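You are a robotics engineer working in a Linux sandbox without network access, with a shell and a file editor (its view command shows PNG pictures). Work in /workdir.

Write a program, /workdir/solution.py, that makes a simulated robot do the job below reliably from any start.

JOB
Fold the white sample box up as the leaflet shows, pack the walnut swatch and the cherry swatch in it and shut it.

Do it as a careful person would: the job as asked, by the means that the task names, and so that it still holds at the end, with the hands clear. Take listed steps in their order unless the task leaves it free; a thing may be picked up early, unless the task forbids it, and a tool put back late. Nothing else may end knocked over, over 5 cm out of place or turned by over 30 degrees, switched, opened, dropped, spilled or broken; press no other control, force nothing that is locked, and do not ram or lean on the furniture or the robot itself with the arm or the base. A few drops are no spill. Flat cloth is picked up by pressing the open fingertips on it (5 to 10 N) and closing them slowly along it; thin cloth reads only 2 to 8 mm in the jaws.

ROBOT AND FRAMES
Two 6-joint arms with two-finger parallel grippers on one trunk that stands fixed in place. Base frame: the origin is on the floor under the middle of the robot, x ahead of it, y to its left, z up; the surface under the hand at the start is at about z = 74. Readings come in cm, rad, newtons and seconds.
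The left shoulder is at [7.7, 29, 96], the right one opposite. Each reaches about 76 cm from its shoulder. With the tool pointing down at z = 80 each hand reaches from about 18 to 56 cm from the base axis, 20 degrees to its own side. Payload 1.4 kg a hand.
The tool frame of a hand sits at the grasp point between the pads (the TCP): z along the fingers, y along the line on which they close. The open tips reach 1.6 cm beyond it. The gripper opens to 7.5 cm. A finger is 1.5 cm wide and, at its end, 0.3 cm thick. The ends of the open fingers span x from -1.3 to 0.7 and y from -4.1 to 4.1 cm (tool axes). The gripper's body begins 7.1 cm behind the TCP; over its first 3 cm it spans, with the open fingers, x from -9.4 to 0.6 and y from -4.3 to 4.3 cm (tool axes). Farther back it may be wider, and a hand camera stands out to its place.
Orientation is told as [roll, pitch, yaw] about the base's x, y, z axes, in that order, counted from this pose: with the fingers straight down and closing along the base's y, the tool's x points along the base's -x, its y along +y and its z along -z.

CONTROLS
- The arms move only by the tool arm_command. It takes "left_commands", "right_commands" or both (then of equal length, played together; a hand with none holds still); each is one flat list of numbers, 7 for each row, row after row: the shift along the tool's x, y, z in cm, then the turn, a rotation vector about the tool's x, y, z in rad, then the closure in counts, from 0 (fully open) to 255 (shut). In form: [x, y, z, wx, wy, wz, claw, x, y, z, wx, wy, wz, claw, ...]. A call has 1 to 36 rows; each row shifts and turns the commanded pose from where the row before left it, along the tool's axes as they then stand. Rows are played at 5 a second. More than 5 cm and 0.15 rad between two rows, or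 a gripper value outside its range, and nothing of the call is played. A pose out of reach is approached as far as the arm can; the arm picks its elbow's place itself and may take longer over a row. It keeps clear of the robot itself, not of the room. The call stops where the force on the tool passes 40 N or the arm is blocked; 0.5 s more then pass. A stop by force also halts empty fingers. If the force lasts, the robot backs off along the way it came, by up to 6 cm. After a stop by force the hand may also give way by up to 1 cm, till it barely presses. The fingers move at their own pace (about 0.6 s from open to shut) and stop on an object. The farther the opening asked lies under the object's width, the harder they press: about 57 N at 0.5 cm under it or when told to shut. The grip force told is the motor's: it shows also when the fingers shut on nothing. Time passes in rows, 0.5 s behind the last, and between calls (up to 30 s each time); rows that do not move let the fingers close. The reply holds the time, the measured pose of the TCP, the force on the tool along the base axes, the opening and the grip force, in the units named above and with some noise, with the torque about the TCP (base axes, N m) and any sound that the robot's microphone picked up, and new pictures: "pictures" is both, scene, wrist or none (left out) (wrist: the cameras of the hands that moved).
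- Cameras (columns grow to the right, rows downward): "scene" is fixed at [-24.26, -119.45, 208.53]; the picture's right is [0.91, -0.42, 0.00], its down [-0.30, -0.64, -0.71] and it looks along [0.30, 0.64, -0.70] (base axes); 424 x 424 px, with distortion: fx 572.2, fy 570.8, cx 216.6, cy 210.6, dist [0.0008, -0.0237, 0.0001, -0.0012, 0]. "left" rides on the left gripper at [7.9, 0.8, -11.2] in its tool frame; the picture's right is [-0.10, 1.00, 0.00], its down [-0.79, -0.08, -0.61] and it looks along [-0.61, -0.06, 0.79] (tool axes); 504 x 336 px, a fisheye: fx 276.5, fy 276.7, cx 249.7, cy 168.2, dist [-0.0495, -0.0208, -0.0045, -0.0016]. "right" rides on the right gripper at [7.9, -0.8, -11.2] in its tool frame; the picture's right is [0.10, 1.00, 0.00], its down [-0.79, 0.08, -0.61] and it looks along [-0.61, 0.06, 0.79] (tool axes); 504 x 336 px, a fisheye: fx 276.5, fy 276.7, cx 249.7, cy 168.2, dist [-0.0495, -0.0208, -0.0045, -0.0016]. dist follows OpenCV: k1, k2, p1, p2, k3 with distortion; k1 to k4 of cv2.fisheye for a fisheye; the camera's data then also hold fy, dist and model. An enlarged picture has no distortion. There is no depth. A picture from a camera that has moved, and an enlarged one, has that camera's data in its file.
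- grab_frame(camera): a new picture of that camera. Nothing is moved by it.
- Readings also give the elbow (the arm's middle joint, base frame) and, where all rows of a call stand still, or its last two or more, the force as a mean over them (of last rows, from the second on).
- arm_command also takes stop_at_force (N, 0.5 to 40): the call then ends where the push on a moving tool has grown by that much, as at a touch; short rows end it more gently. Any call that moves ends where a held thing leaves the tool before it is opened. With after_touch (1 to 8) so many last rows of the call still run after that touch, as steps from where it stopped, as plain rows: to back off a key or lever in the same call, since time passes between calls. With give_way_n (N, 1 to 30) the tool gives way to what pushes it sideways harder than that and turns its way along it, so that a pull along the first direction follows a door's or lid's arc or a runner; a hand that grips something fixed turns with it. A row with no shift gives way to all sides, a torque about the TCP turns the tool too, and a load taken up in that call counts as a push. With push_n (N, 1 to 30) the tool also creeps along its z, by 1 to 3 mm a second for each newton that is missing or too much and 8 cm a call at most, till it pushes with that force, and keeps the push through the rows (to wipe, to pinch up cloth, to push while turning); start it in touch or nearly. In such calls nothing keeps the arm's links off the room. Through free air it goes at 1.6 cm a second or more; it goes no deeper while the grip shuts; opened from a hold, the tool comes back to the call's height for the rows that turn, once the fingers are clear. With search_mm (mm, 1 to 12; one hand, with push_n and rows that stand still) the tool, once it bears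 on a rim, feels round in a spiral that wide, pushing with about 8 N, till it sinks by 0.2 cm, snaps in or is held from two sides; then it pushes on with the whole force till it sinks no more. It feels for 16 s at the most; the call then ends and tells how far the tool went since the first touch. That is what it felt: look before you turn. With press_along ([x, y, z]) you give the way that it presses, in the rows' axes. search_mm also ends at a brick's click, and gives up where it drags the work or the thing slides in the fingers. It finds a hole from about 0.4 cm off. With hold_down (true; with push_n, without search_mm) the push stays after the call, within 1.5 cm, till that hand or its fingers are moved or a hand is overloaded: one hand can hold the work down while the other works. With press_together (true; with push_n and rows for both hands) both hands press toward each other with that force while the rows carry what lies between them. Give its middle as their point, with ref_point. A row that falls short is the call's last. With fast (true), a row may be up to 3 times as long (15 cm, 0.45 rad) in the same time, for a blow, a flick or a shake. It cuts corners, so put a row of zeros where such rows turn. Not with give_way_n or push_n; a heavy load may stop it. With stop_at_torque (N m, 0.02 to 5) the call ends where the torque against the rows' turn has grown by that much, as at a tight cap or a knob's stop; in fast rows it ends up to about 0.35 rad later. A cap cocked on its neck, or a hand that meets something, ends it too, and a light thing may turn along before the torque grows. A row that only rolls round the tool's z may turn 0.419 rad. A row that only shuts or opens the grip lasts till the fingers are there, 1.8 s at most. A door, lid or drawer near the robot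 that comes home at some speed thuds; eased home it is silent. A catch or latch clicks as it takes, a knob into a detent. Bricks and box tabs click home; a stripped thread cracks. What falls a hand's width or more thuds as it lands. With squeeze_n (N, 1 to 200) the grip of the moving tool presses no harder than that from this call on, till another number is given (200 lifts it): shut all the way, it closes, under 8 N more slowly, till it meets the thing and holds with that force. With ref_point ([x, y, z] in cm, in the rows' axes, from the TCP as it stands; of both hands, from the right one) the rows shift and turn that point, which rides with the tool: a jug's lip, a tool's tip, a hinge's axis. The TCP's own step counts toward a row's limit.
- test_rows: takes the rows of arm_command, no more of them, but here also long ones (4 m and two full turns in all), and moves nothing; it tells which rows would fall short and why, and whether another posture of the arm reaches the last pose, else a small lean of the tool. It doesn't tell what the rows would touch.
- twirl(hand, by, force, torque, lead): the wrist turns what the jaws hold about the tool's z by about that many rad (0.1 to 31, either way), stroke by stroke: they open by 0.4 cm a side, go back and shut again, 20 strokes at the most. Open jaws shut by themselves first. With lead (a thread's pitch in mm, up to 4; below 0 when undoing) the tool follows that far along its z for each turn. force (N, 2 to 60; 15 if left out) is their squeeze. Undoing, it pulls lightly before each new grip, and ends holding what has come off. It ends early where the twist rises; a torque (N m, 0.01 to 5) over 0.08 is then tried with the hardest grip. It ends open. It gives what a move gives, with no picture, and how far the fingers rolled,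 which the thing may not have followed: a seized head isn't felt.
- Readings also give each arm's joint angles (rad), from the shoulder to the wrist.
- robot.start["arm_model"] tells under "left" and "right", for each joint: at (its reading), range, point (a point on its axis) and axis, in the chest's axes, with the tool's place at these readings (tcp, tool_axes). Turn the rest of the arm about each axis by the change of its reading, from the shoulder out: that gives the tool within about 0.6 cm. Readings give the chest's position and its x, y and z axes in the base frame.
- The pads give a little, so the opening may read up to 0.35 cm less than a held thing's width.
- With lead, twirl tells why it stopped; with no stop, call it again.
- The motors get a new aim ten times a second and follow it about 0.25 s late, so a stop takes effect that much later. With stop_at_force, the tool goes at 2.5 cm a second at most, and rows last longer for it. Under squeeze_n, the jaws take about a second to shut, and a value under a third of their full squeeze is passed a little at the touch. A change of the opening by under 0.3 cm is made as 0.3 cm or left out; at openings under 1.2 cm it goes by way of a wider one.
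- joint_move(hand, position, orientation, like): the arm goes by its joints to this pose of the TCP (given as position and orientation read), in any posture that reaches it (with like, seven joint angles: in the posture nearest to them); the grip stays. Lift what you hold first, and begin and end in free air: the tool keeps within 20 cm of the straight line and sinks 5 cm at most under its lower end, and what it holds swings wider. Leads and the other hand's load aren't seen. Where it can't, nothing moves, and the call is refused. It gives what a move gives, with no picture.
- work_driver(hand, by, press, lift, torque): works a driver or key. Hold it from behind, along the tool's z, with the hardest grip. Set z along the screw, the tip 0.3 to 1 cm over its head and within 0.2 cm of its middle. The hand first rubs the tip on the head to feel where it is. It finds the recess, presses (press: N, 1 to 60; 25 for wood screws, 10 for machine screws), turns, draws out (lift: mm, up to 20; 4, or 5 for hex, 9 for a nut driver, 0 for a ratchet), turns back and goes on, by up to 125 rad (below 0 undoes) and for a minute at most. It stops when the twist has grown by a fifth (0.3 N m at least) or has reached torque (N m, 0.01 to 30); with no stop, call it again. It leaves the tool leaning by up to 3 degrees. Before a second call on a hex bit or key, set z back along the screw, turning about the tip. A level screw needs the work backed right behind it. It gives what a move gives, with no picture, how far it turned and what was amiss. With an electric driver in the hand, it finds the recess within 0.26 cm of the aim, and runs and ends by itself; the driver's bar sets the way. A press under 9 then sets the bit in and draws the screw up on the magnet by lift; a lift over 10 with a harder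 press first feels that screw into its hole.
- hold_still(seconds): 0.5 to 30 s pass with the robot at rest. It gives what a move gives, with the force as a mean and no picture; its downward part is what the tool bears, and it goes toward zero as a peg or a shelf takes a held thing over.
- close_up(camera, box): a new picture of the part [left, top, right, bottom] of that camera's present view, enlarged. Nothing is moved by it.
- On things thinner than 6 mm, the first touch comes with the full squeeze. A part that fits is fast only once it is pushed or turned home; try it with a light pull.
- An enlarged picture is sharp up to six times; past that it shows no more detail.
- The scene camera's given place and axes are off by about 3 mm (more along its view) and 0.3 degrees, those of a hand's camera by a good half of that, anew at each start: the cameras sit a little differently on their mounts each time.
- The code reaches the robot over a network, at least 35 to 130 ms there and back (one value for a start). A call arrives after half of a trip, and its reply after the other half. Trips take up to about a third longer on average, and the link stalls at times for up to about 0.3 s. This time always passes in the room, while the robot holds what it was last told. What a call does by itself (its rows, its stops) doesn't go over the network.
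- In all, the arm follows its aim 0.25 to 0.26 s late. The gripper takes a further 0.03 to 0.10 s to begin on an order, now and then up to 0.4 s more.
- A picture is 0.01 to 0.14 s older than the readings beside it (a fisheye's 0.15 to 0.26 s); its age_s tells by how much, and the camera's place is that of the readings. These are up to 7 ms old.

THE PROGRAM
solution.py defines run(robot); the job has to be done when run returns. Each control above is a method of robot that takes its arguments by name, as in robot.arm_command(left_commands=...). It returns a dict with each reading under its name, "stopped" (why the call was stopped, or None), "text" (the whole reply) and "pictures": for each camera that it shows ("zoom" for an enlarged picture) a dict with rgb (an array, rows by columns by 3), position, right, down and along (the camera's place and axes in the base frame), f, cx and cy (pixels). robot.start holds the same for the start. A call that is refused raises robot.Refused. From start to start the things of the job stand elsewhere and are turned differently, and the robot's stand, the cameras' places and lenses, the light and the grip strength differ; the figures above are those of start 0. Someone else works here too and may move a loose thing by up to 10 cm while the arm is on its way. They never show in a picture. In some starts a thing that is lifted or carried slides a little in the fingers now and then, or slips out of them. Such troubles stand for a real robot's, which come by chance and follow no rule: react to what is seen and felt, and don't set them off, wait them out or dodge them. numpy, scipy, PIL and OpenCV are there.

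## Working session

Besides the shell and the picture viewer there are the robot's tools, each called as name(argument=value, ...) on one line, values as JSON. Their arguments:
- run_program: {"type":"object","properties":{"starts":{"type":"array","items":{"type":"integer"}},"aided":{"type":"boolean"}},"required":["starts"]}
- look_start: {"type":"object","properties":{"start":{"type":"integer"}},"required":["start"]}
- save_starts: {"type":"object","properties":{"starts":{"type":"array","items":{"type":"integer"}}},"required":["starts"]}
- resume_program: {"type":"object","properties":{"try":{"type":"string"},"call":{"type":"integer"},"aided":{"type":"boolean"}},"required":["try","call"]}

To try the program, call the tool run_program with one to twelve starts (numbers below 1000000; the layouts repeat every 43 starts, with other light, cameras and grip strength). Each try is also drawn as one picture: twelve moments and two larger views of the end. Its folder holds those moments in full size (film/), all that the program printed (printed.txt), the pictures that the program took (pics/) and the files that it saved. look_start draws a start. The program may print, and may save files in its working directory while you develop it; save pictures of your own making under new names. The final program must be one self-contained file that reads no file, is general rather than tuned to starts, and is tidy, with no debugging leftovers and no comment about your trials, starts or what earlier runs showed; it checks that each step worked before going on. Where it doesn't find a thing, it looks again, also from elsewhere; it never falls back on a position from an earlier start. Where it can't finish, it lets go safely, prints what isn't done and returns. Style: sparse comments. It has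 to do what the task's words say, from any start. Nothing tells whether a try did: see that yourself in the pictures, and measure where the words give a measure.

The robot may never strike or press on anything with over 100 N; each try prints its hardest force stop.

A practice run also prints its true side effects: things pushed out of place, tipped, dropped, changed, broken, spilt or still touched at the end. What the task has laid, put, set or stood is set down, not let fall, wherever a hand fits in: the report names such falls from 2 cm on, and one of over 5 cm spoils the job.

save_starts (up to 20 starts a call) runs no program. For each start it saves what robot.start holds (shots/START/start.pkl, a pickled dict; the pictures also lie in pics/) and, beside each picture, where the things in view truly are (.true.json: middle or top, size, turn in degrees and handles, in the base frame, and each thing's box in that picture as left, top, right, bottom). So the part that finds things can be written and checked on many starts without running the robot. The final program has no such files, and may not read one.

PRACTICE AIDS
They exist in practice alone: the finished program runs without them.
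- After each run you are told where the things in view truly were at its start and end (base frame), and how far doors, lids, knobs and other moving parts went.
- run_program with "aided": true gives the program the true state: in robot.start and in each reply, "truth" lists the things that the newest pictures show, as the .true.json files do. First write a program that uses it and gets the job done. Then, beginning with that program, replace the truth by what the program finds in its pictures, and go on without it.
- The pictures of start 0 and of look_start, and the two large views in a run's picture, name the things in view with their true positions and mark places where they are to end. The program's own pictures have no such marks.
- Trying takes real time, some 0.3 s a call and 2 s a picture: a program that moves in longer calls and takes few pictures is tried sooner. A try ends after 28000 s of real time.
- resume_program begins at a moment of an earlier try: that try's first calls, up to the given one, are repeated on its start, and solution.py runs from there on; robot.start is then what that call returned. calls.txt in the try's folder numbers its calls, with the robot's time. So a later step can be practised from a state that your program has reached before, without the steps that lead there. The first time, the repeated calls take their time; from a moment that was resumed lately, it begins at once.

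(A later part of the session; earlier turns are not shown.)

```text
truly, at the start (base frame, cm): white sample box middle [37.2, 10.2, 74.1], turned 1.0 degrees; walnut swatch middle [20.8, -15.3, 74.8], turned 103.0 degrees; white sample box inside top [37.2, 10.4, 74.3], turned 1.0 degrees; cherry swatch middle [40.7, -21.4, 74.8], turned 104.0 degrees; white sample box left side middle [25.2, 10.0, 74.1], turned to 0.0 degrees (shut 90.0, open 0.0); white sample box inner wall middle [37.4, -5.6, 74.1], turned to 0.0 degrees (shut 90.0, open 0.0); white sample box front wall middle [37.3, -0.3, 74.1], turned to -0.0 degrees (shut 90.0, open 0.0); white sample box left front ear middle [25.3, -0.7, 74.1], turned to -0.0 degrees (shut 90.0, open 0.0); white sample box back wall middle [37.0, 20.7, 74.1], turned to -0.0 degrees (shut 90.0, open 0.0); white sample box left back ear middle [25.0, 20.5, 74.1], turned to 0.0 degrees (shut 90.0, open 0.0); white sample box wall top middle [37.4, -3.0, 74.1], turned to -0.0 degrees (shut 90.0, open 0.0); white sample box right side middle [49.2, 10.4, 74.1], turned to 0.0 degrees (shut 90.0, open 0.0); white sample box right front ear middle [49.3, -0.3, 74.1], turned to -0.0 degrees (shut 90.0, open 0.0); white sample box right back ear middle [49.0, 20.9, 74.1], turned to 0.0 degrees (shut 90.0, open 0.0); white sample box lid middle [36.9, 30.7, 74.1], turned to 0.0 degrees (shut 90.0, open 0.0); white sample box left lid wing middle [25.9, 30.9, 74.1], turned to 0.0 degrees (shut 90.0, open 0.0)
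truly, at the end (base frame, cm): white sample box middle [43.3, -7.4, 74.1], turned 16.0 degrees; walnut swatch middle [46.4, -5.4, 75.1], turned -74.0 degrees; white sample box inside top [43.2, -7.2, 74.3], turned 16.0 degrees; cherry swatch middle [39.2, -7.4, 75.1], turned 108.0 degrees; white sample box left front ear middle [38.9, -16.8, 76.5], turned to 89.6 degrees (shut 90.0, open 0.0); white sample box wall top middle [45.4, -14.9, 78.9], turned to 89.2 degrees (shut 90.0, open 0.0); white sample box front wall middle [45.5, -15.2, 76.5], turned to 89.4 degrees (shut 90.0, open 0.0); white sample box inner wall middle [45.3, -14.6, 76.6], turned to 90.0 degrees (shut 90.0, open 0.0); white sample box lid flap middle [45.2, -14.1, 76.3], turned to 84.7 degrees (shut 90.0, open 0.0); white sample box left side middle [34.0, -10.0, 76.5], turned to 89.7 degrees (shut 90.0, open 0.0); white sample box left lid wing middle [34.3, -9.4, 76.7], turned to 91.7 degrees (shut 90.0, open 0.0); white sample box right front ear middle [51.9, -13.1, 76.5], turned to 89.6 degrees (shut 90.0, open 0.0); white sample box lid middle [43.1, -6.7, 78.5], turned to 95.0 degrees (shut 90.0, open 0.0); white sample box left back ear middle [34.4, -1.8, 76.5], turned to 89.4 degrees (shut 90.0, open 0.0); white sample box back wall middle [41.0, 0.6, 76.5], turned to 87.5 degrees (shut 90.0, open 0.0)
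truly, parts that move: white sample box left side turns from 90 (shut) to 0 (open) degrees: 0 at the start, 0 to 153.2 on the way, 89.7 at the end; white sample box inner wall turns from 90 (shut) to 0 (open) degrees: 0 at the start, 0 to 109.8 on the way, 90 at the end; white sample box front wall turns from 90 (shut) to 0 (open) degrees: -0 at the start, -0.6 to 90.6 on the way, 89.4 at the end; white sample box left front ear turns from 90 (shut) to 0 (open) degrees: -0 at the start, -44.7 to 172 on the way, 89.6 at the end; white sample box back wall turns from 90 (shut) to 0 (open) degrees: -0 at the start, -1.3 to 90.5 on the way, 87.5 at the end; white sample box left back ear turns from 90 (shut) to 0 (open) degrees: 0 at the start, -53.5 to 172 on the way, 89.4 at the end; white sample box wall top turns from 90 (shut) to 0 (open) degrees: -0 at the start, -0.7 to 97.9 on the way, 89.2 at the end; white sample box right side turns from 90 (shut) to 0 (open) degrees: 0 at the start, 0 to 161.1 on the way, 89.8 at the end

start 159: the program ran to its end; ended at 1163 s after 727 calls; force stops 0; side effects: none; picture: runs/092_start159/film.png
truly, at the start (base frame, cm): white sample box middle [43.8, 14.3, 74.1], turned 28.0 degrees; walnut swatch middle [25.6, -6.0, 74.8], turned -90.0 degrees; white sample box inside top [43.7, 14.4, 74.3], turned 28.0 degrees; cherry swatch middle [56.0, -15.6, 74.8], turned -175.0 degrees; white sample box back wall middle [38.7, 23.5, 74.1], turned to -0.0 degrees (shut 90.0, open 0.0); white sample box left back ear middle [28.2, 17.8, 74.1], turned to 0.0 degrees (shut 90.0, open 0.0); white sample box left side middle [33.2, 8.6, 74.1], turned to 0.0 degrees (shut 90.0, open 0.0); white sample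 box lid middle [34.0, 32.3, 74.1], turned to 0.0 degrees (shut 90.0, open 0.0); white sample box left lid wing middle [24.2, 27.4, 74.1], turned to 0.0 degrees (shut 90.0, open 0.0); white sample box right back ear middle [49.3, 29.2, 74.1], turned to 0.0 degrees (shut 90.0, open 0.0); white sample box front wall middle [48.8, 5.0, 74.1], turned to -0.0 degrees (shut 90.0, open 0.0); white sample box right side middle [54.3, 20.0, 74.1], turned to 0.0 degrees (shut 90.0, open 0.0); white sample box left front ear middle [38.3, -0.9, 74.1], turned to -0.0 degrees (shut 90.0, open 0.0); white sample box right lid wing middle [43.5, 37.8, 74.1], turned to 0.0 degrees (shut 90.0, open 0.0); white sample box wall top middle [50.1, 2.7, 74.1], turned to -0.0 degrees (shut 90.0, open 0.0); white sample box lid flap middle [29.4, 40.7, 74.1], turned to 0.0 degrees (shut 90.0, open 0.0)
truly, at the end (base frame, cm): white sample box middle [43.9, -7.0, 74.1], turned 15.0 degrees; walnut swatch middle [47.5, -5.5, 75.1], turned -75.0 degrees; white sample box inside top [43.9, -6.8, 74.3], turned 15.0 degrees; cherry swatch middle [40.2, -7.8, 75.1], turned 107.0 degrees; white sample box left front ear middle [39.5, -16.3, 76.5], turned to 89.6 degrees (shut 90.0, open 0.0); white sample box wall top middle [46.0, -14.5, 78.8], turned to 94.3 degrees (shut 90.0, open 0.0); white sample box front wall middle [46.1, -14.9, 76.5], turned to 89.4 degrees (shut 90.0, open 0.0); white sample box inner wall middle [45.9, -14.2, 76.5], turned to 84.9 degrees (shut 90.0, open 0.0); white sample box left side middle [34.6, -9.5, 76.5], turned to 89.8 degrees (shut 90.0, open 0.0); white sample box lid flap middle [45.8, -13.7, 76.3], turned to 84.5 degrees (shut 90.0, open 0.0); white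 sample box left lid wing middle [34.9, -9.0, 76.7], turned to 89.7 degrees (shut 90.0, open 0.0); white sample box right front ear middle [52.5, -12.8, 76.5], turned to 89.6 degrees (shut 90.0, open 0.0); white sample box lid middle [43.7, -6.3, 78.5], turned to 95.0 degrees (shut 90.0, open 0.0); white sample box left back ear middle [35.1, -1.3, 76.5], turned to 89.4 degrees (shut 90.0, open 0.0)
truly, parts that move: white sample box back wall turns from 90 (shut) to 0 (open) degrees: -0 at the start, -1.4 to 90.5 on the way, 87.5 at the end; white sample box left back ear turns from 90 (shut) to 0 (open) degrees: 0 at the start, -60.5 to 172 on the way, 89.4 at the end; white sample box left side turns from 90 (shut) to 0 (open) degrees: 0 at the start, 0 to 155.3 on the way, 89.8 at the end; white sample box lid turns from 90 (shut) to 0 (open) degrees: 0 at the start, -1.6 to 95 on the way, 95 at the end; white sample box left lid wing turns from 90 (shut) to 0 (open) degrees: 0 at the start, 0 to 172 on the way, 89.7 at the end; white sample box right back ear turns from 90 (shut) to 0 (open) degrees: 0 at the start, -78.9 to 172 on the way, 89.4 at the end; white sample box front wall turns from 90 (shut) to 0 (open) degrees: -0 at the start, -0.3 to 91 on the way, 89.4 at the end; white sample box right side turns from 90 (shut) to 0 (open) degrees: 0 at the start, 0 to 161.3 on the way, 89.7 at the end

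start 160: the program ran to its end; ended at 1266 s after 718 calls; force stops 1, the hardest at 40 N; side effects: none; picture: runs/092_start160/film.png
truly, at the start (base frame, cm): white sample box middle [32.4, 11.9, 74.1], turned 3.0 degrees; walnut swatch middle [55.0, 4.5, 74.8], turned -140.0 degrees; white sample box inside top [32.4, 12.1, 74.3], turned 3.0 degrees; cherry swatch middle [51.4, -15.3, 74.8], turned 4.0 degrees; white sample box back wall middle [31.8, 22.4, 74.1], turned to -0.0 degrees (shut 90.0, open 0.0); white sample box right back ear middle [43.8, 23.0, 74.1], turned to 0.0 degrees (shut 90.0, open 0.0); white sample box right side middle [44.4, 12.6, 74.1], turned to 0.0 degrees (shut 90.0, open 0.0); white sample box lid middle [31.2, 32.4, 74.1], turned to 0.0 degrees (shut 90.0, open 0.0); white sample box left back ear middle [19.8, 21.7, 74.1], turned to 0.0 degrees (shut 90.0, open 0.0); white sample box left side middle [20.4, 11.3, 74.1], turned to 0.0 degrees (shut 90.0, open 0.0); white sample box right lid wing middle [42.2, 33.3, 74.1], turned to 0.0 degrees (shut 90.0, open 0.0); white sample box front wall middle [33.0, 1.4, 74.1], turned to -0.0 degrees (shut 90.0, open 0.0); white sample box left lid wing middle [20.2, 32.1, 74.1], turned to 0.0 degrees (shut 90.0, open 0.0); white sample box wall top middle [33.1, -1.3, 74.1], turned to -0.0 degrees (shut 90.0, open 0.0); white sample box right front ear middle [45.0, 1.9, 74.1], turned to -0.0 degrees (shut 90.0, open 0.0); white sample box lid flap middle [30.7, 42.0, 74.1], turned to 0.0 degrees (shut 90.0, open 0.0)
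truly, at the end (base frame, cm): white sample box middle [40.4, -6.3, 74.1], turned 13.0 degrees; walnut swatch middle [43.9, -5.3, 75.1], turned 104.0 degrees; white sample box inside top [40.4, -6.1, 74.3], turned 13.0 degrees; cherry swatch middle [36.2, -7.1, 75.1], turned 103.0 degrees; white sample box left front ear middle [35.6, -15.4, 76.5], turned to 89.6 degrees (shut 90.0, open 0.0); white sample box wall top middle [42.2, -13.9, 78.8], turned to 93.6 degrees (shut 90.0, open 0.0); white sample box front wall middle [42.3, -14.2, 76.5], turned to 89.4 degrees (shut 90.0, open 0.0); white sample box inner wall middle [42.1, -13.6, 76.5], turned to 85.6 degrees (shut 90.0, open 0.0); white sample box lid flap middle [42.0, -13.1, 76.4], turned to 84.9 degrees (shut 90.0, open 0.0); white sample box left side middle [31.0, -8.5, 76.5], turned to 90.0 degrees (shut 90.0, open 0.0); white sample box left lid wing middle [31.4, -7.9, 76.7], turned to 92.5 degrees (shut 90.0, open 0.0); white sample box right front ear middle [48.8, -12.4, 76.5], turned to 89.6 degrees (shut 90.0, open 0.0); white sample box lid middle [40.3, -5.6, 78.6], turned to 94.7 degrees (shut 90.0, open 0.0); white sample box left back ear middle [31.8, -0.2, 76.5], turned to 89.4 degrees (shut 90.0, open 0.0); white sample box back wall middle [38.5, 1.8, 76.5], turned to 87.4 degrees (shut 90.0, open 0.0); white sample box right back ear middle [45.5, 3.0, 76.5], turned to 89.4 degrees (shut 90.0, open 0.0)
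truly, parts that move: white sample box back wall turns from 90 (shut) to 0 (open) degrees: -0 at the start, -1.8 to 90.5 on the way, 87.4 at the end; white sample box right back ear turns from 90 (shut) to 0 (open) degrees: 0 at the start, -54.6 to 172 on the way, 89.4 at the end; white sample box right side turns from 90 (shut) to 0 (open) degrees: 0 at the start, 0 to 156 on the way, 89.8 at the end; white sample box lid turns from 90 (shut) to 0 (open) degrees: 0 at the start, -1.3 to 94.7 on the way, 94.7 at the end; white sample box left back ear turns from 90 (shut) to 0 (open) degrees: 0 at the start, -56.9 to 172 on the way, 89.4 at the end; white sample box left side turns from 90 (shut) to 0 (open) degrees: 0 at the start, 0 to 157.2 on the way, 90 at the end; white sample box right lid wing turns from 90 (shut) to 0 (open) degrees: 0 at the start, 0 to 172 on the way, 89.9 at the end; white sample box front wall turns from 90 (shut) to 0 (open) degrees: -0 at the start, -0.4 to 90.8 on the way, 89.4 at the end

start 161: the program ran to its end; ended at 1240 s after 710 calls; force stops 3, the hardest at 40 N; side effects: none; picture: runs/092_start161/film.png
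truly, at the start (base frame, cm): white sample box middle [40.4, 19.4, 74.1], turned 13.0 degrees; walnut swatch middle [50.1, -8.0, 74.8], turned -12.0 degrees; white sample box inside top [40.4, 19.6, 74.3], turned 13.0 degrees; cherry swatch middle [38.3, -18.1, 74.8], turned -32.0 degrees; white sample box left back ear middle [26.4, 27.0, 74.1], turned to 0.0 degrees (shut 90.0, open 0.0); white sample box left side middle [28.7, 16.8, 74.1], turned to 0.0 degrees (shut 90.0, open 0.0); white sample box back wall middle [38.1, 29.7, 74.1], turned to -0.0 degrees (shut 90.0, open 0.0); white sample box left lid wing middle [25.1, 37.3, 74.1], turned to 0.0 degrees (shut 90.0, open 0.0); white sample box lid middle [35.9, 39.5, 74.1], turned to 0.0 degrees (shut 90.0, open 0.0); white sample box left front ear middle [31.1, 6.3, 74.1], turned to -0.0 degrees (shut 90.0, open 0.0); white sample box front wall middle [42.7, 9.2, 74.1], turned to -0.0 degrees (shut 90.0, open 0.0); white sample box right back ear middle [49.8, 32.3, 74.1], turned to 0.0 degrees (shut 90.0, open 0.0); white sample box right side middle [52.1, 22.1, 74.1], turned to 0.0 degrees (shut 90.0, open 0.0); white sample box wall top middle [43.3, 6.5, 74.1], turned to -0.0 degrees (shut 90.0, open 0.0); white sample box inner wall middle [43.9, 4.0, 74.1], turned to 0.0 degrees (shut 90.0, open 0.0); white sample box right lid wing middle [46.6, 42.2, 74.1], turned to 0.0 degrees (shut 90.0, open 0.0)
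truly, at the end (base frame, cm): white sample box middle [44.1, -10.5, 74.1], turned 7.0 degrees; walnut swatch middle [47.8, -9.3, 75.1], turned -82.0 degrees; white sample box inside top [44.1, -10.4, 74.3], turned 7.0 degrees; cherry swatch middle [39.9, -10.8, 75.1], turned -79.0 degrees; white sample box left front ear middle [38.4, -19.2, 76.5], turned to 89.6 degrees (shut 90.0, open 0.0); white sample box wall top middle [45.1, -18.3, 78.9], turned to 88.7 degrees (shut 90.0, open 0.0); white sample box front wall middle [45.2, -18.7, 76.5], turned to 89.4 degrees (shut 90.0, open 0.0); white sample box inner wall middle [45.1, -18.0, 76.6], turned to 90.5 degrees (shut 90.0, open 0.0); white sample box lid flap middle [45.0, -17.5, 76.3], turned to 84.7 degrees (shut 90.0, open 0.0); white sample box left side middle [34.6, -11.8, 76.5], turned to 89.9 degrees (shut 90.0, open 0.0); white sample box left lid wing middle [34.9, -11.2, 76.7], turned to 89.8 degrees (shut 90.0, open 0.0); white sample box right front ear middle [51.8, -17.5, 76.5], turned to 89.6 degrees (shut 90.0, open 0.0); white sample box lid middle [44.0, -9.8, 78.5], turned to 95.0 degrees (shut 90.0, open 0.0); white sample box left back ear middle [36.2, -3.7, 76.5], turned to 89.4 degrees (shut 90.0, open 0.0); white sample box right lid wing middle [53.1, -8.9, 76.7], turned to 93.6 degrees (shut 90.0, open 0.0); white sample box right side middle [53.7, -9.3, 76.5], turned to 89.7 degrees (shut 90.0, open 0.0)
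truly, parts that move: white sample box left back ear turns from 90 (shut) to 0 (open) degrees: 0 at the start, -67.2 to 172 on the way, 89.4 at the end; white sample box left side turns from 90 (shut) to 0 (open) degrees: 0 at the start, 0 to 157.3 on the way, 89.9 at the end; white sample box back wall turns from 90 (shut) to 0 (open) degrees: -0 at the start, -1.4 to 90.5 on the way, 87.5 at the end; white sample box left lid wing turns from 90 (shut) to 0 (open) degrees: 0 at the start, 0 to 172 on the way, 89.8 at the end; white sample box lid turns from 90 (shut) to 0 (open) degrees: 0 at the start, -3 to 95 on the way, 95 at the end; white sample box left front ear turns from 90 (shut) to 0 (open) degrees: -0 at the start, -59.1 to 172 on the way, 89.6 at the end; white sample box front wall turns from 90 (shut) to 0 (open) degrees: -0 at the start, -0.3 to 91.1 on the way, 89.4 at the end; white sample box right back ear turns from 90 (shut) to 0 (open) degrees: 0 at the start, -54.3 to 172 on the way, 89.4 at the end
```

```bash
cd /workdir && for r in runs/092_*; do echo "$r: $(cat $r/printed.txt | head -3 | tr '\n' ' ') clicks: $(grep -c -i click $r/calls.txt)"; done; cmp solution.py old/solution_092.py && echo same; grep -n -i "open(\|pickle\|truth\|trace\|DEV\|start [0-9]\|os\.\|print(" solution.py; grep -c "#" solution.py; grep -n "#" solution.py | head -30; awk 'length > 125' solution.py | wc -l; python3 -m pyflakes solution.py 2>/dev/null | head; python3 - <<'E'
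from PIL import Image
import glob
rs = sorted(glob.glob('/workdir/runs/092_*'))
print(Image.open(rs[0] + '/film.png').size, sorted(glob.glob(rs[0] + '/film/*')))
E
```

```text
runs/092_start150:  clicks: 0
runs/092_start151:  clicks: 0
runs/092_start152:  clicks: 0
runs/092_start153:  clicks: 0
runs/092_start154:  clicks: 0
runs/092_start155:  clicks: 0
runs/092_start156:  clicks: 0
runs/092_start157:  clicks: 0
runs/092_start158:  clicks: 0
runs/092_start159:  clicks: 0
runs/092_start160:  clicks: 0
runs/092_start161:  clicks: 0
same
2304:        print(f'Not done from {step} on: {trouble}.')
31
68:# The blank
151:           for u in (-5.45, 5.45)]  # the slots for the tabs
242:# The arms
244:SERVO = np.array([80, 80, 80, 10, 10, 10]) * 100.0  # N cm per rad
245:FLEX = rad([0.12, 0.05, 0.05, 0.3, 0.35, 0.5]) / 100  # rad per N cm
246:FRICTION = rad([0.2, 0.7, 0.45, 0.2, 0.35, 0.25])  # by which a moving joint trails its aim
247:PLATFORM = np.array([3.65, 0, 82.15]), np.array([13.65, 45, 4.35])  # middle and half size
252:LINKS = np.r_[[3.8] * 3, np.repeat(np.linspace(4.4, 5.2, 6)[1:], 2), np.linspace(5.5, 4, 6)]  # radii, from the wrist on
418:# Pictures
441:        self.tone = self.log[..., 2] - self.log[..., 0] - 0.6 * lines  # high on card, low on wood and on cut edges
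499:    last = None  # the joint angles of the last picture
600:# Finding things
603:LEAFLET = np.array([42, 29.7, 63.3])  # width, height and slope in degrees
732:# Moving and looking
735:WIDE, NARROW = [20, 0, 484, 335], [90, 0, 410, 20]  # parts of a hand camera's picture
929:# Planning
931:BARE, FAIR, GOOD, AMPLE = 0.1, 0.45, 1.1, 1.5  # merits of a plan, about its least clearance
1107:# Strokes: each gives a list of (step, creases' angles there)
1109:MOMENT = 17.0  # N cm that it takes to bend a long crease
1113:            False: ((152, 6, 239), (163, 7, 248), (172, 9, 257), (175, 12, 260))}  # angle, force, its direction
1419:# Tasks: each stroke with the ways in which it may be done
1516:# Carrying strokes out
1593:# Looking
1617:    fresh = False  # nothing has touched the box since it was last seen as a whole
1842:# Moving the box and the swatches
2024:# The job
2026:Chore = namedtuple('Chore', 'do task outcomes')  # the first outcome is the one hoped for
2034:    drives = 0  # how often the rolled wall has been driven down
2035:    limp = False  # the front flap was curled and has just been laid out again
2036:    squeezed = False  # it has been pinched shut since it was last laid out
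12
(1280, 1000) ['/workdir/runs/092_start150/film/00_0s.png', '/workdir/runs/092_start150/film/01_54s.png', '/workdir/runs/092_start150/film/02_97s.png', '/workdir/runs/092_start150/film/03_146s.png', '/workdir/runs/092_start150/film/04_244s.png', '/workdir/runs/092_start150/film/05_344s.png', '/workdir/runs/092_start150/film/06_426s.png', '/workdir/runs/092_start150/film/07_585s.png', '/workdir/runs/092_start150/film/08_815s.png', '/workdir/runs/092_start150/film/09_1023s.png', '/workdir/runs/092_start150/film/10_1218s.png', '/workdir/runs/092_start150/film/11_1423s.png']
```

View /workdir/runs/092_start161/film.png

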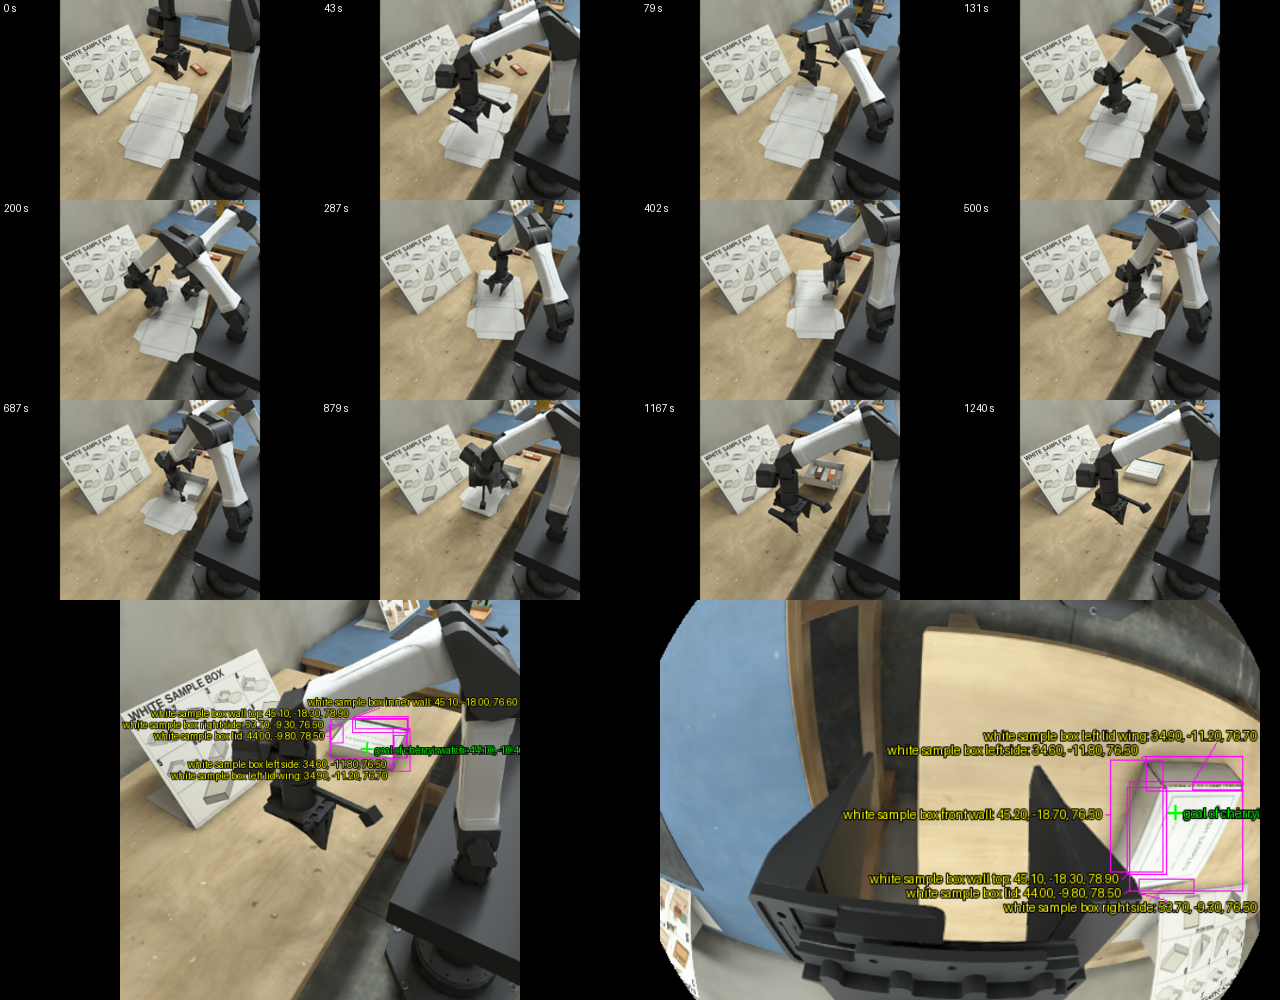

